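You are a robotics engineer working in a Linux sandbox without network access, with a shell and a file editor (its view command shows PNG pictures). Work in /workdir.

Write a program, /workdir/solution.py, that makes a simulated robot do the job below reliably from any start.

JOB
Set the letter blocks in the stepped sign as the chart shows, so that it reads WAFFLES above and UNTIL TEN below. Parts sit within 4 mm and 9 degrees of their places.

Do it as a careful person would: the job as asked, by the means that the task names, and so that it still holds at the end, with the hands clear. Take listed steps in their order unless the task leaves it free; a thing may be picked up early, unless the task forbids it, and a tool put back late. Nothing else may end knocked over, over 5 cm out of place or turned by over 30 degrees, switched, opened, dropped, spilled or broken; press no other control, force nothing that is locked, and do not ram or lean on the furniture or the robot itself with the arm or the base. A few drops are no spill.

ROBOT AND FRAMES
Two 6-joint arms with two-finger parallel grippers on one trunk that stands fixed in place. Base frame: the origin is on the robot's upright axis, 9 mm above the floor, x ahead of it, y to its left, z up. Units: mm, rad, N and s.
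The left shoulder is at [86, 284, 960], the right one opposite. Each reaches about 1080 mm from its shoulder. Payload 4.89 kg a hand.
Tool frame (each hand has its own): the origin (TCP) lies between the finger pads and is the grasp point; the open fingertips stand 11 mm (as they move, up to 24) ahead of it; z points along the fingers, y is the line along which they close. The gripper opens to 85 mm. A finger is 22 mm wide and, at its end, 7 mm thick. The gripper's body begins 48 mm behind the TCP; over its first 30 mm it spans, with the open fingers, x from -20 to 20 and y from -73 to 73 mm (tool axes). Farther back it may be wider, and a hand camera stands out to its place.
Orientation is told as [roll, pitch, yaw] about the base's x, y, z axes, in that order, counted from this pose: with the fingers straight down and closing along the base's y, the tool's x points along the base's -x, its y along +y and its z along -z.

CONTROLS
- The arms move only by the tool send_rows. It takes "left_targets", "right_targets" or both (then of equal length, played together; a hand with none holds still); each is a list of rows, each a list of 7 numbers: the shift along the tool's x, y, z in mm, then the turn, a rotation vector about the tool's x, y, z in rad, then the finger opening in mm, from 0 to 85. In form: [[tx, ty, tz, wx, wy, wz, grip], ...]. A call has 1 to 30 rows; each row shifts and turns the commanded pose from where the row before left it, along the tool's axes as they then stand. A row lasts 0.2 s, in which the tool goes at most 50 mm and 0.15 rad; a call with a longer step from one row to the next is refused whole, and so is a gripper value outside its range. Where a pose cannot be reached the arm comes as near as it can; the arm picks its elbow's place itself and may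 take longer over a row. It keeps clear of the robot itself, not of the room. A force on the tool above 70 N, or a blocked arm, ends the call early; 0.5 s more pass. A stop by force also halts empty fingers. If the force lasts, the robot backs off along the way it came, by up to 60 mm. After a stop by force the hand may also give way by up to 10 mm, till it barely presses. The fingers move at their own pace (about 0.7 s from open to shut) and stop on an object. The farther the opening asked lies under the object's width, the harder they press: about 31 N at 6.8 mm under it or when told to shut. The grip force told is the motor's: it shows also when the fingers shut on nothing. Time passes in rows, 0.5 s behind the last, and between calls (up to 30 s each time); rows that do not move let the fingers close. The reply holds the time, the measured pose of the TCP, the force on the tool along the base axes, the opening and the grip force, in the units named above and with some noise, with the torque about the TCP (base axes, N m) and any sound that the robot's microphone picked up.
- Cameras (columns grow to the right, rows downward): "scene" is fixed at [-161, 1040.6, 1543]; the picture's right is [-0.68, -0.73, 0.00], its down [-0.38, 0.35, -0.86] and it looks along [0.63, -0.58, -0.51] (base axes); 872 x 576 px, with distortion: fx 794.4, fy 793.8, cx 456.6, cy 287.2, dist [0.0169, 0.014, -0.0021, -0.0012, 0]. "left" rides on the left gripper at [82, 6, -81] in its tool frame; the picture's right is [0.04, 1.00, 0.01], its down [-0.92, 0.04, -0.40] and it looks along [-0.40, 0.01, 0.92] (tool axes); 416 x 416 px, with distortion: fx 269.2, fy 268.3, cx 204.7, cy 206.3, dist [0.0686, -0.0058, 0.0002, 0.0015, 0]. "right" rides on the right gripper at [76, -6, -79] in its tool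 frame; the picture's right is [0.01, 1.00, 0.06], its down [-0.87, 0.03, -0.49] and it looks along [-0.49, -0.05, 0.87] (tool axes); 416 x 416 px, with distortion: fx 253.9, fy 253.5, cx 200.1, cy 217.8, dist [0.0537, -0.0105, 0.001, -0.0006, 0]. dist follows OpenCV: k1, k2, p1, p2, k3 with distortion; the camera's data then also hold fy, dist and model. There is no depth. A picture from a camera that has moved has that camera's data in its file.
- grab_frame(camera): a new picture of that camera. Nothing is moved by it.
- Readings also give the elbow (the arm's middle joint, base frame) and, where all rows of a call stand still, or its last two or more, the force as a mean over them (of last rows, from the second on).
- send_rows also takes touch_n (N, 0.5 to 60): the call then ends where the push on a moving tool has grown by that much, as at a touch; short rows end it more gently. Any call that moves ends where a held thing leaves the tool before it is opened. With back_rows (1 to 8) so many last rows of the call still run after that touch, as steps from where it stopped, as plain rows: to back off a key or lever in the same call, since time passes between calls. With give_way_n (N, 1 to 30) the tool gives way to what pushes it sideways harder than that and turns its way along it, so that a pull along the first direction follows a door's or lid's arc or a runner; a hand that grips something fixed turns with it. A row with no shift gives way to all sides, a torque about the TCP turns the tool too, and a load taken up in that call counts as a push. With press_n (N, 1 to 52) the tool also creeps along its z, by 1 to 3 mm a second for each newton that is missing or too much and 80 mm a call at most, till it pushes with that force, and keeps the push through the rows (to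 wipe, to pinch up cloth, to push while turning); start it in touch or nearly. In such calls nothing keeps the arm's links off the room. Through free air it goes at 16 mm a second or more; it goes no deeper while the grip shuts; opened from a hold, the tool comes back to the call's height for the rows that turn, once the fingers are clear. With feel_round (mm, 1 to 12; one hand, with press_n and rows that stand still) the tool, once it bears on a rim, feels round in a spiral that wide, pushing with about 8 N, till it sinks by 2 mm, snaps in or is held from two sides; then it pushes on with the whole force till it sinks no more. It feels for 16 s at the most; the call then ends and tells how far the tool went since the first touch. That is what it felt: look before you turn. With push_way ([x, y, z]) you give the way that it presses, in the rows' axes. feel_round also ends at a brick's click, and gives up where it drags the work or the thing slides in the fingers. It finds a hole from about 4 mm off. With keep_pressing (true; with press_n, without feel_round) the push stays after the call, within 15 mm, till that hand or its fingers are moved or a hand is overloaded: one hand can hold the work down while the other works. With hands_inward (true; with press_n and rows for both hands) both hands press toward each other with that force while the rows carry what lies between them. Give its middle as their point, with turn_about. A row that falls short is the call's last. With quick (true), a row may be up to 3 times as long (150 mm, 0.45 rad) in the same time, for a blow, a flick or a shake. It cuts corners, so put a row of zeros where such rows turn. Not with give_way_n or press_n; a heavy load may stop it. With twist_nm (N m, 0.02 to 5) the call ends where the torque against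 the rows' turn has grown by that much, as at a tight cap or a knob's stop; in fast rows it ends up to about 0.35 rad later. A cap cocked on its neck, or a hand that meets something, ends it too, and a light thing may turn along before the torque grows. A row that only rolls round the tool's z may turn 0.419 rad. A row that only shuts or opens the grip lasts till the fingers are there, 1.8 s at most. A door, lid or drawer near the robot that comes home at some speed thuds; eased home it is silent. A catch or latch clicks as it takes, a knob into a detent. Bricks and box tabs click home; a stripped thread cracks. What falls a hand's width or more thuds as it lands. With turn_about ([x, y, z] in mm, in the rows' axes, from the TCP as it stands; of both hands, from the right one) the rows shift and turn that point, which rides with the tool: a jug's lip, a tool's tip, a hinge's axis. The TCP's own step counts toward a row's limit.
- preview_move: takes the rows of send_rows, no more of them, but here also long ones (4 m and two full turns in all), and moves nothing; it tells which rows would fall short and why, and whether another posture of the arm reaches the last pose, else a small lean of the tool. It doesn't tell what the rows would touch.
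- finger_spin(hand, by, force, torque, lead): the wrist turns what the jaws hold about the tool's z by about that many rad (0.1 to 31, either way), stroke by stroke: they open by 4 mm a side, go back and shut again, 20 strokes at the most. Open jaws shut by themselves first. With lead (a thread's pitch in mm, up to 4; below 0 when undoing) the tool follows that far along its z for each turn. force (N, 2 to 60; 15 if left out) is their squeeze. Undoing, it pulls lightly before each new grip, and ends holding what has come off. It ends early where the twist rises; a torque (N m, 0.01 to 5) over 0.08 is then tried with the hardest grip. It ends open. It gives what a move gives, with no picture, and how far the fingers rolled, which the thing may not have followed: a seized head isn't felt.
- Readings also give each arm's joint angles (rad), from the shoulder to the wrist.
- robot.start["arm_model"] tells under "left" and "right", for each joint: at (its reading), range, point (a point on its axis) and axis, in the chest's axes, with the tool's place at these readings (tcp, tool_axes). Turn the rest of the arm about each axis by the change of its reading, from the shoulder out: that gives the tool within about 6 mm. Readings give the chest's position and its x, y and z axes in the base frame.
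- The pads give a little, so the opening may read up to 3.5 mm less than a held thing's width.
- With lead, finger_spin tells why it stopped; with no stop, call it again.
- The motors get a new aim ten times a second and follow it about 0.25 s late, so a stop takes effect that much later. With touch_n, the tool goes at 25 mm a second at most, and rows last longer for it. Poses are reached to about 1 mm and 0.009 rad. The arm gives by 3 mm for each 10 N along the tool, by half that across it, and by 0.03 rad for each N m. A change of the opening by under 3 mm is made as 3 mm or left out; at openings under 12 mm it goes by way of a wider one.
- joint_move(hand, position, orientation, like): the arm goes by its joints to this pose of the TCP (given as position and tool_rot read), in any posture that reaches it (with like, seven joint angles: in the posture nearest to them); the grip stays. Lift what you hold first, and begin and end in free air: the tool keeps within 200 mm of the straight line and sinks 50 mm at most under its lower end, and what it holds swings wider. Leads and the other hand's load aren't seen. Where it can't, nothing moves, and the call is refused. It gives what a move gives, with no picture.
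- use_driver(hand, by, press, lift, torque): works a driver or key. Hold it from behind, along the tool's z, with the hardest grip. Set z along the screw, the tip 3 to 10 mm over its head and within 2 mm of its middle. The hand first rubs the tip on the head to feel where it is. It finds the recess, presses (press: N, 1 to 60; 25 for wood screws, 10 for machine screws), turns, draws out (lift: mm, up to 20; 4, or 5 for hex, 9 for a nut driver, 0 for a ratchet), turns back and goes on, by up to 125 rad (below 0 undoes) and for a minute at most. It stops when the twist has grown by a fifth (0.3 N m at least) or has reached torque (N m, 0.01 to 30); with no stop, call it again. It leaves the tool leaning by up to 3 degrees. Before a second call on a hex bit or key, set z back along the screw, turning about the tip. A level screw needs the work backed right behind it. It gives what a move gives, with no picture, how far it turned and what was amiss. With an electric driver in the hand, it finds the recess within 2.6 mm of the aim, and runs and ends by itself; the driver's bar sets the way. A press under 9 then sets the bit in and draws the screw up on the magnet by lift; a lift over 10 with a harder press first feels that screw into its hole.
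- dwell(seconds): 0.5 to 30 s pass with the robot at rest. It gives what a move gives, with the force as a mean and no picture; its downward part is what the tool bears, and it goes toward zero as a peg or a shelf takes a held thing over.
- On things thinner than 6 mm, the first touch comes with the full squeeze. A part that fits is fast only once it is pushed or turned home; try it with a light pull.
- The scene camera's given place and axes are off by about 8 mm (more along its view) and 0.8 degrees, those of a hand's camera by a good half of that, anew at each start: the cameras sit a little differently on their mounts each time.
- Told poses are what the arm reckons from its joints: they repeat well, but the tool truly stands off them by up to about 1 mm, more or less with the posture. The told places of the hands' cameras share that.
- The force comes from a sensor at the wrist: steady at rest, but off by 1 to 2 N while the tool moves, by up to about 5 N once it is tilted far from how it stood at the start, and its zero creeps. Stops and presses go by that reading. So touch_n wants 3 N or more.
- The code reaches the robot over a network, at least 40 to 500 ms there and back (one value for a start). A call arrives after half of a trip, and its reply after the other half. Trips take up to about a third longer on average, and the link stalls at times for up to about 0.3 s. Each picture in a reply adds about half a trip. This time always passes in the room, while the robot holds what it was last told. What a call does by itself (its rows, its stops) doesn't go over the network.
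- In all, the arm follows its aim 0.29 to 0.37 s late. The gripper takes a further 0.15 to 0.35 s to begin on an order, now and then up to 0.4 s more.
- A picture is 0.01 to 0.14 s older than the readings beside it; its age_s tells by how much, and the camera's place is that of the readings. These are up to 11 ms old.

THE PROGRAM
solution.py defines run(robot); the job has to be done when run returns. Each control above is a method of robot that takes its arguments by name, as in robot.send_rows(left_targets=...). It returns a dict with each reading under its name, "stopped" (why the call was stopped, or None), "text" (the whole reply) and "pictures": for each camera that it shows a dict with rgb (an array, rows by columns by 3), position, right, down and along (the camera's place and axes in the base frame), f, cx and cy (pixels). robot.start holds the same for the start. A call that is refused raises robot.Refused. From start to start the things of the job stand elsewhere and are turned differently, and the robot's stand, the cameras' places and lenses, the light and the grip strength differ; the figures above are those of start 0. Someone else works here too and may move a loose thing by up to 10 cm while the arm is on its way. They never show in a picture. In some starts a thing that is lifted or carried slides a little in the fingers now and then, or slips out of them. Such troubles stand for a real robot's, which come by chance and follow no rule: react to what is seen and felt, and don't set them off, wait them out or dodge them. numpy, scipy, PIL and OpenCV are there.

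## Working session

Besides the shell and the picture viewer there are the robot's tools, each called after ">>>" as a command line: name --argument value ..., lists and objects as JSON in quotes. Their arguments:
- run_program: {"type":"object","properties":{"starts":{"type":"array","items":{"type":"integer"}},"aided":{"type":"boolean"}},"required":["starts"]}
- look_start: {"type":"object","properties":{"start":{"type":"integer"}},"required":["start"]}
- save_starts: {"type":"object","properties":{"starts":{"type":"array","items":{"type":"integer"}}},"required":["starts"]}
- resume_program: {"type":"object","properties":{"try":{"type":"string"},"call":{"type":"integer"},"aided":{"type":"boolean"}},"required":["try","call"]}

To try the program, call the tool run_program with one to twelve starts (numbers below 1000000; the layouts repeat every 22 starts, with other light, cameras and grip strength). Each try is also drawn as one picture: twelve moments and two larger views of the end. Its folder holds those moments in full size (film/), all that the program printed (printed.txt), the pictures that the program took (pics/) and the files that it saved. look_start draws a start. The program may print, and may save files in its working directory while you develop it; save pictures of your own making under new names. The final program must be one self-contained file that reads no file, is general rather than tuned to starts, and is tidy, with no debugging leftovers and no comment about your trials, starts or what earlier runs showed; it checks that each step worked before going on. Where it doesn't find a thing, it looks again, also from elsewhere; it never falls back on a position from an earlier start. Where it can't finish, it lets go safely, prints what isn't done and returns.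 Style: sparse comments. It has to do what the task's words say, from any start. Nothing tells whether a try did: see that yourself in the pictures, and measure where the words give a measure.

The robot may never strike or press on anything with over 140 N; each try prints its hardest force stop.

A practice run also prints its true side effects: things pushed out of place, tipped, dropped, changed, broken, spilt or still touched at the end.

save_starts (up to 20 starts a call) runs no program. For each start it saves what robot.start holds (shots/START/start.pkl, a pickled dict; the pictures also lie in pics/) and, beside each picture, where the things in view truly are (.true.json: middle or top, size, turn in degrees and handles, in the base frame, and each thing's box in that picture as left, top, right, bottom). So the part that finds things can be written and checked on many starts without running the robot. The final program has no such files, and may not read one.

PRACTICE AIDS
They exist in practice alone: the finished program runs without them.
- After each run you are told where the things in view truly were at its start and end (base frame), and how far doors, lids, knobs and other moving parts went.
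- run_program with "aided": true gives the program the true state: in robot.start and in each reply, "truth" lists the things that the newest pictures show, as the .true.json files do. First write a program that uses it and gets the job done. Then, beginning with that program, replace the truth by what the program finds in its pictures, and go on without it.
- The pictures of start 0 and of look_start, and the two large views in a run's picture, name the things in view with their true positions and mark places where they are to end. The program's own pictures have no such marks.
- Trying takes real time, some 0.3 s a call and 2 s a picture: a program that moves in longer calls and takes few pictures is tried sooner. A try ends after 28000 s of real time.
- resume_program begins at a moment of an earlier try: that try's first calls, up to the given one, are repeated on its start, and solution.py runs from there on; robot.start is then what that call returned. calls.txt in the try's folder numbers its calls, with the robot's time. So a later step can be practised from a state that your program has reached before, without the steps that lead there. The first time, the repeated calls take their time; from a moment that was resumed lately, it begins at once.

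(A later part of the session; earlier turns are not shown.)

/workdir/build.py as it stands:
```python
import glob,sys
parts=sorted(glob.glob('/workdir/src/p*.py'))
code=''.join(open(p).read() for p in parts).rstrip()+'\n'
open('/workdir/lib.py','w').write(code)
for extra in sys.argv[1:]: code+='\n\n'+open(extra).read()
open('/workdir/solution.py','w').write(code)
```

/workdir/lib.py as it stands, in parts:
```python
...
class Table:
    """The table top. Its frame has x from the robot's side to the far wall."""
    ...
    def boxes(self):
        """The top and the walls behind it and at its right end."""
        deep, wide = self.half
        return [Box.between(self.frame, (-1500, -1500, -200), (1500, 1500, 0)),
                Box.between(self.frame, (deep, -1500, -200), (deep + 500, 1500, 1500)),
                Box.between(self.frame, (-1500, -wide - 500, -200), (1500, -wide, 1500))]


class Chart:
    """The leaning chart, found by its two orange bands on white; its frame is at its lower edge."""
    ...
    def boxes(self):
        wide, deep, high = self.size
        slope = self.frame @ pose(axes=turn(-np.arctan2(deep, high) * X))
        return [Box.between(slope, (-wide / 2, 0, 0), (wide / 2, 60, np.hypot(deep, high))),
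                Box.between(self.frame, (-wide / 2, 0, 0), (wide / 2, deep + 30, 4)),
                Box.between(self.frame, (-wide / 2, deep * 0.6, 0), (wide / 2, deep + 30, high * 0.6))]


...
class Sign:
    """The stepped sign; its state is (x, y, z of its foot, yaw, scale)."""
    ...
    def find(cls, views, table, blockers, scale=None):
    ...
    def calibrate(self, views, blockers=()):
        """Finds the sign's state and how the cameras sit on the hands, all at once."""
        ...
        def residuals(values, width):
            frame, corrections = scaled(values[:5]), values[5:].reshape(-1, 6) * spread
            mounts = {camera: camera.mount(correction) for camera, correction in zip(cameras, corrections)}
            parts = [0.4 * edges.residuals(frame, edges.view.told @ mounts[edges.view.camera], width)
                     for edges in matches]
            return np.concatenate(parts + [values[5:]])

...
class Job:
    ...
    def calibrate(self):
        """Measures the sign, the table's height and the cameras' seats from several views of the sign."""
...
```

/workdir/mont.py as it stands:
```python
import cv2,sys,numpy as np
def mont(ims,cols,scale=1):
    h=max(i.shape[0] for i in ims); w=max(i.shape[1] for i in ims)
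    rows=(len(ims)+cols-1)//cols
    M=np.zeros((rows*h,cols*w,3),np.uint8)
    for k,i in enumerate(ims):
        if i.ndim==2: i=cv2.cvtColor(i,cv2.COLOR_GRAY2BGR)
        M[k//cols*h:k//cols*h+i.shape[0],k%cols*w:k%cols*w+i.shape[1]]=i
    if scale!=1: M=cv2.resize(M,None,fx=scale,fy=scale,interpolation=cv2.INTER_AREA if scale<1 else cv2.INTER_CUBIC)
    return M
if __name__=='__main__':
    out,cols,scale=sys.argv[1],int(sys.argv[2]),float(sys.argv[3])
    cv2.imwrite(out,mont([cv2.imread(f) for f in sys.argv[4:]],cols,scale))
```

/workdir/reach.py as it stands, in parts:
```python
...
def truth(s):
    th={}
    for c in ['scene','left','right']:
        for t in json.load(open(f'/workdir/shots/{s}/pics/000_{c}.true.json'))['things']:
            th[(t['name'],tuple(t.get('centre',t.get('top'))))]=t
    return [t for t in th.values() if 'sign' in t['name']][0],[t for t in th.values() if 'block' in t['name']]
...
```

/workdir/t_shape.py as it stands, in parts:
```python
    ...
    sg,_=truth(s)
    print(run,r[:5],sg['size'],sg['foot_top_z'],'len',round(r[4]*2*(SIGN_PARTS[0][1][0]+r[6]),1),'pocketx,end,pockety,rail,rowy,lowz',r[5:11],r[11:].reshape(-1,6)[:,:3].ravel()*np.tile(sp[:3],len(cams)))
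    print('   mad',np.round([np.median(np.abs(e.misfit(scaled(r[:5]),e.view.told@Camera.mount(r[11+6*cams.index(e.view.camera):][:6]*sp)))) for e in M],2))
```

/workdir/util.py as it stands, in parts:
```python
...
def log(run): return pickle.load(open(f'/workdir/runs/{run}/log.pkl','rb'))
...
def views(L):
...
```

```bash
cd /workdir; cat > t1.py <<'E'
from util import *
from lib import *
for s in [4,8,10,11,14,1009]:
    V,C=views(log(f'007_start{s}'));T=Table(V[:6],740);Ch=Chart(V[:6],T)
    sg,_=truth(s%22);tr=np.array([*sg['centre'][:2],sg['foot_top_z'][0],np.radians(sg['yaw']),sg['size'][0]/360])
    w=lambda d:np.r_[d[:3],(d[3]+np.pi)%(2*np.pi)-np.pi,d[4]]
    S=Sign.find(V[6:7],T,Ch.boxes());print(s,T.half*2,w(Sign.find(V[:6],T,Ch.boxes()).state-tr),w(S.state-tr),len(S.calibrate(V[6:7])),w(S.state-tr))
E
python3 t1.py
python3 - <<'E'
p='/workdir/src/p4_sign.py';s=open(p).read()
s=s.replace("return np.concatenate(parts + [values[5:]])","return np.concatenate(parts + [values[5:], (values[:5] - self.state) / (30, 30, 15, 1, 0.05)])")
open(p,'w').write(s)
E
python3 build.py dev_survey.py; python3 t1.py | cut -d']' -f4
```

```text
4 [ 704.357 1193.741] [ 5.414 -1.463 -1.5   -0.011  0.008] [ 4.065  0.231 -8.25  -0.001  0.005] 1 [  10445.461   -1488.81  -137890.318      -0.001     399.573]
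8 [ 706.56  1185.886] [ 1.003 -6.351  3.75  -0.     0.005] [ 6.672 -1.491  0.75   0.001  0.002] 1 [-23.774   1.428 318.765  -0.001  -0.868]
10 [ 711.141 1202.751] [ 3.442 -1.346 -4.75  -0.002  0.009] [-3.285  2.343 -6.25   0.     0.03 ] 1 [  28357.549    3093.952 -461877.365       0.001    1314.034]
11 [ 714.024 1203.14 ] [ 6.999  0.084 -7.    -0.017  0.03 ] [ 2.53   4.4    3.5   -0.014 -0.009] 1 [  118435.853  -278500.605 -1330006.883       -0.01      3972.59 ]
14 [ 693.774 1207.239] [-11.354   8.197   1.5    -0.     -0.011] [ 6.406  1.489  1.5    0.003 -0.005] 1 [  1037628.827  -2584473.928 -27395441.058         0.001     79639.422]
1009 [ 739.212 1234.109] [  3.86   -1.496 -10.      0.001   0.019] [-3.044  1.15  -4.    -0.006 -0.005] 1 [  51589.701    6673.028 -937876.958      -0.001    2645.451]
 1 [ 4.888  2.12  -7.314 -0.001  0.008
 1 [ 5.077 -0.348  0.855 -0.001  0.003
 1 [-0.403 -1.056 -6.84   0.001  0.028
 1 [ 2.058  3.257  3.024 -0.01  -0.011
 1 [ 7.123  0.257  1.806  0.001 -0.004
 1 [-0.567  1.458 -4.33  -0.001 -0.007
```

```bash
cd /workdir && ls && cat src/p1_base.py src/p2_view.py
```

```text
build.py
dev_survey.py
lib.py
mont.py
pics
reach.py
runs
shots
solution.py
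src
start0
t1.py
t_cal.py
t_room.py
t_shape.py
t_sign0.py
tmp
util.py
"""Sets letter blocks in a stepped sign so that it reads WAFFLES above and UNTIL TEN below.

Lengths are in mm, angles in rad and poses are 4x4 matrices in the base frame. The frame of a
block, of the sign and of the chart has x to the reader's right, y away from the reader and z up.
"""
import itertools

import cv2
import numpy as np
from scipy import ndimage
from scipy.optimize import least_squares
from scipy.spatial.transform import Rotation

LINES = ("UNTIL TEN", "WAFFLES")

# Proportions of the parts; their common scale is measured.
BLOCK = np.array([32.0, 12.0, 48.0])
PITCH = 38.0
POCKET = np.array([33.0, 13.3, 12.0])
ROW_Y = (-28.0, 28.0)
ROW_Z = (26.0, 62.0)
SIGN_PARTS = (((-180, -50, 0), (180, 50, 14)), ((-180, -44, 14), (180, -12, 26)),
              ((-180, 12, 14), (180, 50, 50)), ((-180, 12, 50), (180, 44, 62)))
CHART = np.array([430.0, 155.0, 268.0])
USUAL_TABLE_HEIGHT = 740.0

X, Y, Z = np.eye(3)
FINGERS_DOWN = np.diag([-1.0, 1.0, -1.0])
CORNERS = np.array(list(itertools.product((-1.0, 1.0), repeat=3)))


class Trouble(Exception):
    """A step did not work."""


# ---------------------------------------------------------------- geometry

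def turn(vector):
    return Rotation.from_rotvec(vector).as_matrix()


def pose(position=(0, 0, 0), axes=np.eye(3)):
    position, axes = np.asarray(position, float), np.asarray(axes, float)
    out = np.zeros(np.broadcast_shapes(position.shape[:-1], axes.shape[:-2]) + (4, 4))
    out[..., :3, :3], out[..., :3, 3], out[..., 3, 3] = axes, position, 1
    return out


def flat_pose(x, y, z, yaw):
    x, y, z, yaw = np.broadcast_arrays(x, y, z, yaw)
    return pose(np.stack([x, y, z], -1), turn(yaw[..., None] * Z))


def inverse(frame):
    return np.linalg.inv(frame)


def apply(frame, points):
    """Points (n, 3) of one frame or of a stack of frames, in the parent frame."""
    return np.asarray(points) @ np.swapaxes(frame[..., :3, :3], -1, -2) + frame[..., None, :3, 3]


def shifted(frame, shift):
    return pose(frame[..., :3, 3] + shift, frame[..., :3, :3])


def nudged(frame, step):
    """The frame after steps (dx, dy, dyaw) on the table."""
    step = np.asarray(step, float)
    return pose(frame[:3, 3] + step * [1, 1, 0], turn(step * Z) @ frame[:3, :3])


def heading(vector):
    return np.arctan2(vector[..., 1], vector[..., 0])


def norm(vectors):
    return np.linalg.norm(vectors, axis=-1)


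def unit(vectors):
    return vectors / np.maximum(norm(vectors), 1e-9)[..., None]


def difference(a, b):
    """Distance and angle between two poses."""
    return norm(a[:3, 3] - b[:3, 3]), Rotation.from_matrix(a[:3, :3].T @ b[:3, :3]).magnitude()


def grid(*axes):
    return np.stack(np.meshgrid(*axes, indexing="ij"), -1).reshape(-1, len(axes)).astype(float)


def ramp(value, zero, one):
    return np.clip((value - zero) / (one - zero), 0, 1)


def climb(score, start, steps, rounds):
    """Pattern search for the greatest score; score takes a stack of parameter rows."""
    best = np.array(start, float)
    pattern = grid(*[(0, -step, step) if step else (0,) for step in steps])
    for _ in range(rounds):
        for _ in range(8):
            values = score(best + pattern)
            index = int(np.argmax(values))
            best = best + pattern[index]
            if index == 0:
                break
        pattern = pattern / 2
    return best, float(values[index])


class Box:
    def __init__(self, frame, half):
        self.frame, self.half = frame, np.asarray(half, float)

    @classmethod
    def between(cls, frame, low, high):
        low, high = np.asarray(low, float), np.asarray(high, float)
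        return cls(frame @ pose((low + high) / 2), (high - low) / 2)

    def local(self, points):
        return (points - self.frame[:3, 3]) @ self.frame[:3, :3]

    def corners(self, grow=0.0):
        return apply(self.frame, CORNERS * (self.half + grow))

    def distance(self, points):
        beyond = np.abs(self.local(points)) - self.half
        return norm(np.maximum(beyond, 0)) + np.minimum(beyond.max(-1), 0)

    def hides(self, eye, points, grow=0.0):
        """Whether the box stands between the eye and each point."""
        start = self.local(eye)
        way = self.local(points) - start
        way = np.where(np.abs(way) < 1e-9, 1e-9, way)
        a, b = (-self.half - grow - start) / way, (self.half + grow - start) / way
        enter, leave = np.minimum(a, b).max(-1), np.maximum(a, b).min(-1)
        return (enter < leave) & (enter < 1) & (leave > 0)


def hidden(boxes, eye, points, grow=0.0):
    out = np.zeros(np.broadcast_shapes(np.shape(eye), np.shape(points))[:-1], bool)
    for box in boxes:
        out |= box.hides(eye, points, grow)
    return out


def room(centres, radii, boxes, most=40.0):
    """The least distance from the boxes for each row of balls."""
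    least = np.full(len(centres), most)
    for box in boxes:
        extent = np.abs(box.frame[:3, :3]) @ box.half
        near = (np.abs(centres - box.frame[:3, 3]) < extent + (radii + most)[:, None]).all(-1)
        rows, columns = np.nonzero(near)
        np.minimum.at(least, rows, box.distance(centres[near]) - radii[columns])
    return least


# ---------------------------------------------------------------- the arm's shape

def fingertip(gap):
    """How far the fingertips stand ahead of the TCP at this opening."""
    return np.sqrt(57.5 ** 2 - (gap / 2 - 5.7) ** 2) - 33.0


def finger_balls(gap):
    """Balls (x, y, z, radius) in the tool frame that stand for both fingers."""
    side, tip = gap / 2, fingertip(gap)
    balls = [(x, side + 3.6, tip - back, 3.6) for x in (-8, 0, 8) for back in (3, 9, 16, 24, 33)]
    balls += [(x, side + out, tip - back, radius) for x in (-3, 3)
              for out, back, radius in ((8, 20, 6), (11, 30, 7), (14, 40, 9), (24, 51, 9))]
    balls += [(x, side + 8, tip - 46, 8) for x in (-12, 12)]
    balls += [(x, side * 0.6 + 10, tip - 64, 10) for x in (-10, 10)]
    balls += [(0, side * 0.6 + 41, tip - 68, 12), (0, 62, -80, 14)]
    balls = np.array(balls, float)
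    return np.vstack([balls, balls * [1, -1, 1, 1]])


class Kinematics:
    """Postures are (heading, shoulder, elbow, wrist pitch from level, wrist roll, spin)."""

    LEAST_ELBOW = 0.16
    MOST_SPIN = 2.95

    def __init__(self, model, chest):
        points, axes = np.array(model["point"]), np.array(model["axis"])
        across = axes[1]
        self.shoulder = points[0] + chest
        self.upper = norm(np.cross(points[3] - points[1], across))
        self.fore = norm(np.cross(points[4] - points[3], across))
        self.offset = (points[5] - points[0]) @ across
        self.wrist = norm(np.cross(points[6] - points[5], axes[6]))
        self.tool = abs((points[5] - model["tcp"]) @ axes[6])

    def chain(self, postures):
        """Tool poses, the joints (elbow and three at the wrist) and the arm's sideways axis."""
        head, lift, elbow, pitch, roll, spin = np.moveaxis(np.asarray(postures)[..., None], -2, 0)
        out, across = np.cos(head) * X + np.sin(head) * Y, np.cos(head) * Y - np.sin(head) * X
        axes = turn(head * Z) @ turn(pitch * Y) @ turn(roll * X) @ turn(spin * Z) @ FINGERS_DOWN
        first = self.shoulder + self.upper * (np.sin(lift) * out + np.cos(lift) * Z)
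        second = first + self.fore * (np.sin(lift + elbow) * out + np.cos(lift + elbow) * Z)
        third = second + self.offset * across
        fourth = third + self.wrist * (np.cos(pitch) * out - np.sin(pitch) * Z)
        return pose(fourth + self.tool * axes[..., 2], axes), (first, second, third, fourth), across

    def tool_pose(self, postures):
        return self.chain(postures)[0]

    def solve(self, tools):
        """Postures for tool poses, and whether each can be taken."""
        along = tools[..., :3, 2]
        centre = tools[..., :3, 3] - self.tool * along - self.shoulder
        head = heading(centre) - np.arcsin(np.clip(self.offset / norm(centre[..., :2]), -1, 1))
        rest = turn(-head[..., None] * Z) @ tools[..., :3, :3] @ FINGERS_DOWN
        pitch = np.arctan2(rest[..., 0, 2], rest[..., 2, 2])
        roll = -np.arcsin(np.clip(rest[..., 1, 2], -1, 1))
        spin = np.arctan2(rest[..., 1, 0], rest[..., 1, 1])
        out = centre[..., 0] * np.cos(head) + centre[..., 1] * np.sin(head) - self.wrist * np.cos(pitch)
        up = centre[..., 2] + self.wrist * np.sin(pitch)
        cosine = (out ** 2 + up ** 2 - self.upper ** 2 - self.fore ** 2) / (2 * self.upper * self.fore)
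        elbow = np.arccos(np.clip(cosine, -1, 1))
        lift = np.arctan2(out, up) - np.arctan2(self.fore * np.sin(elbow), self.upper + self.fore * np.cos(elbow))
        fine = ((elbow > self.LEAST_ELBOW) & (elbow < 2.6) & (np.abs(spin) < self.MOST_SPIN) & (lift > -0.6)
                & (np.abs(roll) < 1.1) & (pitch < 0.9) & (pitch > -1.3) & (out > 150))
        return np.stack([head, lift, elbow, pitch, roll, spin], -1), fine

    def link_balls(self, postures):
        """Centres (postures, n, 3) and radii of balls that stand for the arm's links."""
        tools, (elbow, second, third, fourth), across = self.chain(postures)
        inward, along = np.sign(self.offset) * across, tools[..., :3, 2]
        ahead = (fourth - third) / self.wrist
        balls = [(elbow + (second - elbow) * share, 48) for share in np.linspace(0.15, 1, 8)]
        balls += [(elbow, 68), (elbow + 135 * inward, 68), (second - 15 * inward, 48), (second + 65 * inward, 44)]
        balls += [(third + step * ahead, 47) for step in (-20, 15, 50)]
        balls += [(fourth + step * along, 46) for step in (-20, 15, 50, 85)]
        return np.stack([centre for centre, _ in balls], -2), np.array([radius for _, radius in balls], float)


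# ---------------------------------------------------------------- pictures

def chroma(rgb):
    """Redness, blueness, and a greenness that warm and cool light leave nearly alone."""
    logs = np.log(cv2.GaussianBlur(rgb.astype(np.float32), (0, 0), 0.7) + 8)
    red, blue = logs[..., 0] - logs[..., 1], logs[..., 2] - logs[..., 1]
    return np.dstack([red, blue, -0.72 * red - 0.28 * blue])


class Camera:
    """What is learnt about one camera: how it really sits, and how it shows colours."""

    def __init__(self):
        self.correction = np.zeros(6)
        self.table = self.white = None

    @staticmethod
    def mount(correction):
        return pose(correction[:3], turn(correction[3:]))

    def learn_colours(self, views):
        colours = np.concatenate([view.chroma[view.clear] for view in views])
        rgb = np.concatenate([view.rgb[view.clear] for view in views])
        lit = rgb[:, 1] > 40
        colours, rgb = colours[lit], rgb[lit]
        green = colours[:, 2] - 0.3 * colours[:, 0]
        self.table = np.median(colours[green > np.percentile(green, 93) - 0.06], 0)
        pale = (colours[:, 2] < self.table[2] - 0.05) & (colours[:, 0] - colours[:, 1] < 0.4) & (rgb.max(1) < 250)
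        light = rgb[pale].min(1)
        self.white = np.median(colours[pale][light >= np.percentile(light, 90)], 0) if pale.any() else np.zeros(3)
        self.white[2] = min(self.white[2], self.table[2] - 0.07)


class View:
    """One picture, with maps of where it shows table, wood and pale things."""

    def __init__(self, picture, camera, tool, gap):
        self.camera, self.tool = camera, tool
        self.rgb = np.asarray(picture["rgb"])
        self.size = np.array(self.rgb.shape[1::-1])
        left, _, right = np.linalg.svd(np.array([picture[key] for key in ("right", "down", "along")], float).T)
        self.told = pose(picture["position"], left @ right)
        self.focal = np.array([picture["f"], picture.get("fy", picture["f"])])
        self.centre = np.array([picture["cx"], picture["cy"]])
        self.dist = np.array(picture.get("dist", np.zeros(5)), float)
        self.frame = self.told @ camera.mount(camera.correction)
        self.chroma = chroma(self.rgb)
        self.clear = ~self.finger_mask(gap)
        if camera.table is None:
            camera.learn_colours([self])
        self.refresh()

    def finger_mask(self, gap):
        mask = np.zeros(self.rgb.shape[:2], np.uint8)
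        spare = 1.0 if self.camera.correction.any() else 7.0
        balls = finger_balls(gap)
        shell = unit(np.vstack([CORNERS, np.eye(3), -np.eye(3)]))
        for ball in balls[balls[:, 2] > -45]:
            self.paint(mask, apply(self.tool, ball[:3] + shell * (ball[3] + spare)))
        return ndimage.binary_closing(np.pad(mask, 6, "edge"), iterations=5)[6:-6, 6:-6]

    def refresh(self):
        """Takes over what has been learnt about the camera."""
        camera = self.camera
        self.frame = self.told @ camera.mount(camera.correction)
        contrast = camera.table[2] - camera.white[2]
        red, blue, green = np.moveaxis((self.chroma - camera.white.astype(np.float32)) / np.float32(contrast), -1, 0)
        self.green = ramp(green, 0.35, 0.65) * ramp(red, 0.5, 0.2) * ramp(blue, 0.6, 0.2)
        self.light = self.rgb.astype(np.float32).mean(2)
        table = (self.green > 0.9) & self.clear
        self.level = float(np.median(self.light[table])) if table.any() else 80.0
        self.wood = ramp(red, 0.9, 1.4)
        self.bright_wood = self.wood * ramp(self.rgb[..., 0] / np.float32(self.level), 0.7, 1.1)

    @property
    def eye(self):
        return self.frame[:3, 3]

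    def pixels(self, local):
        """Pixels of points given in the camera's own frame."""
        depth = np.maximum(local[..., 2], 1.0)
        x, y = np.clip(local[..., 0] / depth, -9, 9), np.clip(local[..., 1] / depth, -9, 9)
        k1, k2, p1, p2, k3 = self.dist
        r = np.minimum(x * x + y * y, 2.0)
        gain = 1 + r * (k1 + r * (k2 + r * k3))
        return np.stack([x * gain + 2 * p1 * x * y + p2 * (r + 2 * x * x),
                         y * gain + 2 * p2 * x * y + p1 * (r + 2 * y * y)], -1) * self.focal + self.centre

    def project(self, points, frame=None):
        frame = self.frame if frame is None else frame
        return self.pixels((points - frame[:3, 3]) @ frame[:3, :3])

    def shows(self, pixels, border=2):
        """Whether pixels lie in the picture and off the fingers."""
        inside = ((pixels >= border) & (pixels <= self.size - 1 - border)).all(-1)
        index = np.clip(np.rint(pixels), 0, self.size - 1).astype(int)
        return inside & self.clear[index[..., 1], index[..., 0]]

    def paint(self, image, points, value=1):
        """Fills the outline of a convex thing."""
        outline = cv2.convexHull(np.rint(self.project(points) * 8).astype(np.int32))
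        cv2.fillConvexPoly(image, outline, value, shift=3)

    def at(self, image, points):
        """A map's values at points in space, and whether each point is in view."""
        pixels = self.project(points)
        return sample(image, pixels), self.shows(pixels)


def sample(image, pixels):
    flat = pixels.reshape(-1, 2).astype(np.float32)
    padded = np.zeros((len(flat) // 1024 + 1, 1024, 2), np.float32)
    padded.reshape(-1, 2)[:len(flat)] = flat
    values = cv2.remap(np.asarray(image, np.float32), padded, None, cv2.INTER_LINEAR)
    return values.reshape((-1,) + image.shape[2:])[:len(flat)].reshape(pixels.shape[:-1] + image.shape[2:])


class Edges:
    """Points on a thing's edges, matched to the edges in one picture.

    Where falling is set, the picture has to get darker to the left of the edge's way, seen from above.
    """

    def __init__(self, view, frame, points, ways, reach, falling=None, blockers=(), image=None):
        world = apply(frame, points)
        pixels = view.project(world)
        tangents = unit(view.project(world + ways @ frame[:3, :3].T) - pixels)
        normals = tangents[:, ::-1] * [1, -1]
        usable = view.shows(pixels, reach + 3) & ~hidden(blockers, view.eye, world, 1.0)
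        offsets = np.arange(-reach - 1, reach + 1.01, 0.5)
        strip = (pixels[:, None, None] + offsets[:, None, None] * normals[:, None, None]
                 + np.array([-1.2, 0, 1.2])[:, None] * tangents[:, None, None])
        profile = sample(view.rgb if image is None else image, strip).mean(2)
        change = profile[:, 2:] - profile[:, :-2]
        strength = norm(change) + 2 * np.abs(change @ [-0.72, 1, -0.28])
        if falling is not None:
            strength *= ~falling[:, None] | (change.sum(-1) < 0)
        before, here, after = strength[:, :-2], strength[:, 1:-1], strength[:, 2:]
        offsets = offsets[2:-2]
        peaks = here * ((here > before) & (here >= after))
        pick = np.arange(len(points)), np.argmax(np.sqrt(peaks) * np.exp(-0.7 * (offsets / reach) ** 2), 1)
        bend = np.minimum(before - 2 * here + after, -1e-6)[pick]
        shift = offsets[pick[1]] + np.clip(0.25 * (before - after)[pick] / bend, -0.25, 0.25)
        weights = ramp(peaks[pick] / (profile.mean((1, 2)) + 30), 0.06, 0.25)
        keep = usable & (weights > 0)
        self.view, self.sought = view, int(usable.sum())
        self.points, self.normals, self.weights = points[keep], normals[keep], weights[keep]
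        self.found = (pixels + shift[:, None] * normals)[keep]

    def misfit(self, frame, camera_frame=None):
        pixels = self.view.project(apply(frame, self.points), camera_frame)
        return ((pixels - self.found) * self.normals).sum(1)

    def residuals(self, frame, camera_frame=None, width=0.6):
        """Misfits in units of their spread, with outliers damped."""
        misfit = self.misfit(frame, camera_frame)
        return np.sign(misfit) * np.sqrt(self.weights * np.log1p((misfit / width) ** 2))

    def support(self, frame):
        return float(np.sum(np.abs(self.misfit(frame)) < 1.0)) / max(self.sought, 1)


def along_edges(segments, spacing, trim):
    """Points along line segments, clear of their ends, and the segments' ways."""
    points, ways = [np.zeros((0, 3))], [np.zeros((0, 3))]
    for start, end in np.asarray(segments, float):
        length = norm(end - start)
        steps = np.linspace(trim, length - trim, max(2, int(length / spacing)))
        points.append(start + steps[:, None] * unit(end - start))
        ways.append(np.tile(unit(end - start), (len(steps), 1)))
    return np.vstack(points), np.vstack(ways)


def rectangle(centre, half):
    corners = np.asarray(centre) + np.array([(-1, -1, 0), (1, -1, 0), (1, 1, 0), (-1, 1, 0)]) * [*half, 0]
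    return list(zip(corners, np.roll(corners, -1, 0)))
```

```bash
cd /workdir && cat src/p3_room.py src/p4_sign.py
```

```text
# ---------------------------------------------------------------- table and chart

class Table:
    """The table top. Its frame has x from the robot's side to the far wall."""

    CELL = 5.0

    def __init__(self, views, height):
        self.height = height
        xs, ys = np.arange(0, 1700, self.CELL), np.arange(-1200, 1400, self.CELL)
        cells = grid(xs, ys, [height]).reshape(len(xs), len(ys), 3)
        votes = np.zeros(cells.shape[:2])
        for view in views:
            green, seen = view.at(view.green, cells)
            votes += seen * np.where(green > 0.5, 1.0, -0.3)
        top = ndimage.binary_opening(votes > 0.15, iterations=3)
        labels, _ = ndimage.label(ndimage.binary_dilation(top, iterations=4))
        top &= labels == np.argmax(np.bincount(labels[top], minlength=1))
        if top.sum() * self.CELL ** 2 < 1e5:
            raise Trouble("the table is not in view")
        rim = cells[top & ~ndimage.binary_erosion(top)]
        yaws = np.radians(np.arange(-90, 90, 0.25))
        spans = np.percentile(rim @ turn(yaws[:, None] * Z), (0.5, 99.5), axis=1)
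        sizes = spans[1] - spans[0]
        best = np.argmin(np.where(sizes[:, 0] <= sizes[:, 1], sizes[:, 0] * sizes[:, 1], np.inf))
        axes = turn(yaws[best] * Z)
        self.yaw, self.half = yaws[best], sizes[best, :2] / 2
        self.frame = pose(axes @ spans[:, best].mean(0), axes)

    def inset(self, points):
        """How far points lie inside the table's outline."""
        return (self.half - np.abs((points - self.frame[:3, 3]) @ self.frame[:3, :2])).min(-1)

    def spots(self, step, border, height=0.0):
        """A grid of points over the table."""
        axes = [np.linspace(border - half, half - border, int(2 * (half - border) / step) + 1) for half in self.half]
        return apply(self.frame, grid(*axes, [height]))

    def boxes(self):
        """The top and the walls behind it and at its right end."""
        deep, wide = self.half
        return [Box.between(self.frame, (-1500, -1500, -200), (1500, 1500, 0)),
                Box.between(self.frame, (deep, -1500, -200), (deep + 500, 1500, 1500)),
                Box.between(self.frame, (-1500, -wide - 500, -200), (1500, -wide, 1500))]


class Chart:
    """The leaning chart, found by its two orange bands on white; its frame is at its lower edge."""

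    def __init__(self, views, table):
        self.views, self.height = views, table.height
        spots = table.spots(20, 60)
        spots = spots[np.abs((spots - table.frame[:3, 3]) @ table.frame[:3, 1]) < table.half[1] - 200]
        tries = np.array([(x, y, table.yaw - np.pi / 2 + yaw, 1) for x, y, _ in spots
                          for yaw in np.radians(np.arange(-35, 36, 7))])
        scores = np.concatenate([self.score(part, 5) for part in np.array_split(tries, 10)])
        fits = [climb(lambda rows: self.score(rows, 15), start, (8, 8, 0.04, 0.02), 3)
                for start in tries[np.argsort(-scores)[:4]]]
        (x, y, yaw, scale), self.quality = max(fits, key=lambda fit: fit[1])
        self.frame, self.size = flat_pose(x, y, self.height, yaw), CHART * scale

    def score(self, rows, count):
        frames = flat_pose(rows[:, 0], rows[:, 1], self.height, rows[:, 2])
        frames[:, :3, :3] *= np.clip(rows[:, 3, None, None], 0.92, 1.08)
        along = np.linspace(-0.46, 0.46, count)
        sides = np.linspace(0.02, 0.6, count // 2)

        def face(across, up):
            return grid(across, up)[:, [0, 1, 1]] * CHART

        bands = face(along, (0.145, 0.23, 0.445, 0.525))
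        white = np.vstack([face(along, (0.015, 0.11, 0.8)), face((-0.49, 0.49), sides)])
        around = np.vstack([grid(along * CHART[0], (-4, -14), [0]), face((-0.515, 0.515), sides)])
        total = 0.0
        for view in self.views:
            blank = (1 - view.wood) * (1 - view.green) * ramp(view.light / view.level, 0.6, 1.0)
            for image, points in ((view.bright_wood, bands), (blank, white), (view.green, around)):
                values, seen = view.at(image, apply(frames, points))
                total = total + ((values - 0.4) * seen).mean(1)
        return total

    def boxes(self):
        wide, deep, high = self.size
        slope = self.frame @ pose(axes=turn(-np.arctan2(deep, high) * X))
        return [Box.between(slope, (-wide / 2, 0, 0), (wide / 2, 60, np.hypot(deep, high))),
                Box.between(self.frame, (-wide / 2, 0, 0), (wide / 2, deep + 30, 4)),
                Box.between(self.frame, (-wide / 2, deep * 0.6, 0), (wide / 2, deep + 30, high * 0.6))]


# ---------------------------------------------------------------- the sign

POCKETS = [(letter, np.array([(index - (len(line) - 1) / 2) * PITCH, y, z]))
           for line, y, z in zip(LINES, ROW_Y, ROW_Z) for index, letter in enumerate(line)]
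MOUTHS = np.array([mouth for _, mouth in POCKETS])


def scaled(rows):
    """Frames, with the scale in their axes, for rows of (x, y, z, yaw, scale)."""
    frames = flat_pose(*np.moveaxis(rows[..., :4], -1, 0))
    frames[..., :3, :3] *= rows[..., 4, None, None]
    return frames


class Sign:
    """The stepped sign; its state is (x, y, z of its foot, yaw, scale)."""

    RIMS = along_edges([side for mouth in MOUTHS for side in rectangle(mouth, POCKET[:2] / 2)], 4.5, 3)
    RAILS = along_edges([side for y, z in zip(ROW_Y, ROW_Z) for side in rectangle((0, y, z), (179.6, 15.9))], 8, 4)
    DARK = (MOUTHS[:, None] + grid((-13, 0, 13), (-3, 3), [0])).reshape(-1, 3)
    WOOD = np.vstack([(MOUTHS[:, None] + grid((-PITCH / 2, PITCH / 2), [0], [0])).reshape(-1, 3),
                      (MOUTHS[:, None] + grid([0], (-11.5, 11.5), [0])).reshape(-1, 3),
                      grid((-174, -160, -146, 146, 160, 174), (ROW_Y[1] - 3, ROW_Y[1] + 3), ROW_Z[1:])])
    AROUND = np.vstack([grid(np.linspace(-170, 170, 8), [-56], [7]), grid(np.linspace(-170, 170, 8), [56], [45]),
                        grid((-186, 186), ROW_Y[:1], (7, 26)), grid((-186, 186), ROW_Y[1:], (7, 62))])

    def __init__(self, state):
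        self.state = np.array(state, float)

    @property
    def frame(self):
        return flat_pose(*self.state[:4])

    @property
    def scale(self):
        return self.state[4]

    def boxes(self):
        return [Box.between(self.frame, *(np.array(part) * self.scale)) for part in SIGN_PARTS]

    def mouths(self):
        return apply(self.frame, MOUTHS * self.scale)

    def seat(self, index):
        """The pose of a block that stands in this pocket."""
        return self.frame @ pose((MOUTHS[index] + (BLOCK[2] / 2 - POCKET[2]) * Z) * self.scale)

    @staticmethod
    def open_to(view, frame, points):
        """Whether points of the sign are not behind its own high step."""
        eye = apply(inverse(frame), [view.eye])[0]
        return ~hidden([Box.between(pose(), *part) for part in SIGN_PARTS[2:]], eye, points, -0.2)

    @classmethod
    def scorer(cls, views, blockers):
        """A function that tells how well states of the sign fit the colours in these views."""
        maps = []
        for view in views:
            free = np.ones(view.light.shape, np.uint8)
            for box in blockers:
                view.paint(free, box.corners(), 0)
            red = view.rgb[..., 0].astype(np.float32)
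            woody = cv2.dilate(view.bright_wood, np.ones((41, 41))) * (1 - view.green) * free
            share = red / (cv2.dilate(red * view.wood, np.ones((41, 41))) + 1)
            maps += [(view, woody * ramp(share, 0.65, 0.35), cls.DARK, 1.0),
                     (view, view.bright_wood * free * ramp(share, 0.45, 0.8), cls.WOOD, 1.5),
                     (view, view.green * free, cls.AROUND, 0.5)]

        def score(rows):
            total, frames = 0.0, scaled(rows)
            for view, image, points, weight in maps:
                values, seen = view.at(image, apply(frames, points))
                seen &= cls.open_to(view, frames[len(frames) // 2], points)
                total = total + weight * ((values - 0.3) * seen).mean(1)
            return total

        return score

    @classmethod
    def find(cls, views, table, blockers, scale=None):
        spots = table.spots(6, 0, 35)
        woody = sum(np.prod(view.at(view.bright_wood, spots), 0) * ~hidden(blockers, view.eye, spots, 8)
                    for view in views)
        spots, woody = spots[woody > 0.5], woody[woody > 0.5]
        if len(spots) < 100:
            return None
        centres = spots[::len(spots) // 100]
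        centre = centres[np.argmax((norm(centres[:, None] - spots) < 150) @ woody ** 2)]
        for _ in range(5):
            weights = woody ** 2 * (norm(spots - centre) < 200)
            centre = np.average(spots, 0, weights)
        yaw = heading(np.linalg.eigh(np.cov(spots.T, aweights=weights))[1][:, 2])
        score = cls.scorer(views, blockers)
        fits = []
        for way in (yaw, yaw + np.pi):
            tries = grid(np.arange(-66, 67, 6), np.arange(-42, 43, 6), [table.height],
                         way + np.arange(-0.16, 0.17, 0.04), [scale or 0.96])
            tries[:, :2] = tries[:, :2] @ turn(way * Z)[:2, :2].T + centre[:2]
            for start in tries[np.argsort(-score(tries))[:2]]:
                fits.append(climb(score, start, (3, 3, 0 if scale else 3, 0.02, 0 if scale else 0.012), 3))
        return cls(max(fits, key=lambda fit: fit[1])[0])

    def edges(self, view, reach, blockers=(), state=None):
        frame = scaled(self.state if state is None else state)
        points, ways = (np.vstack(pair) for pair in zip(self.RIMS, self.RAILS))
        falling = np.arange(len(points)) < len(self.RIMS[0])
        keep = self.open_to(view, frame, points)
        return Edges(view, frame, points[keep], ways[keep], reach, falling[keep], blockers)

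    def aligned(self, view, blockers=()):
        """The state near this one that best fits the colours of one view."""
        score = self.scorer([view], blockers)
        tries = self.state + grid(np.arange(-15, 16, 3), np.arange(-15, 16, 3), (-5, 0, 5), (-0.02, 0, 0.02), [0])
        return climb(score, tries[np.argmax(score(tries))], (1.5, 1.5, 2.5, 0.01, 0), 2)[0]

    def fitted(self, view, blockers, spread, reaches=(4, 2), state=None):
        """The state that fits the edges in one view, and the matched edges."""
        start = self.state if state is None else state
        spread, step = np.diag(spread) @ np.eye(4, 5), np.zeros(4)
        for reach in reaches:
            edges = self.edges(view, reach, blockers, start + step @ spread)
            step = least_squares(lambda s: np.concatenate(
                [edges.residuals(scaled(start + s @ spread), width=0.3 * reach), s]), step).x
        return start + step @ spread, edges

    def calibrate(self, views, blockers=()):
        """Finds the sign's state and how the cameras sit on the hands, all at once."""
        fits = [self.fitted(view, blockers, (5, 5, 8, 0.02), (4, 3, 2), self.aligned(view)) for view in views]
        matches = [edges for state, edges in fits if edges.sought > 80 and edges.support(scaled(state)) > 0.55]
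        cameras = list(dict.fromkeys(edges.view.camera for edges in matches))
        spread = np.tile([4, 4, 6, 0.008, 0.008, 0.008], (len(cameras), 1))
        if not matches:
            return []

        def residuals(values, width):
            frame, corrections = scaled(values[:5]), values[5:].reshape(-1, 6) * spread
            mounts = {camera: camera.mount(correction) for camera, correction in zip(cameras, corrections)}
            parts = [0.4 * edges.residuals(frame, edges.view.told @ mounts[edges.view.camera], width)
                     for edges in matches]
            return np.concatenate(parts + [values[5:], (values[:5] - self.state) / (30, 30, 15, 1, 0.05)])

        values = np.concatenate([self.state, np.ravel([camera.correction for camera in cameras] / spread)])
        for width in (3.0, 1.0, 0.6):
            values = least_squares(residuals, values, args=(width,), x_scale="jac").x
        self.state = values[:5]
        for camera, correction in zip(cameras, values[5:].reshape(-1, 6) * spread):
            camera.correction = correction
        for view in views:
            view.refresh()
        return [edges for edges in matches if edges.support(scaled(self.state)) > 0.5]
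```

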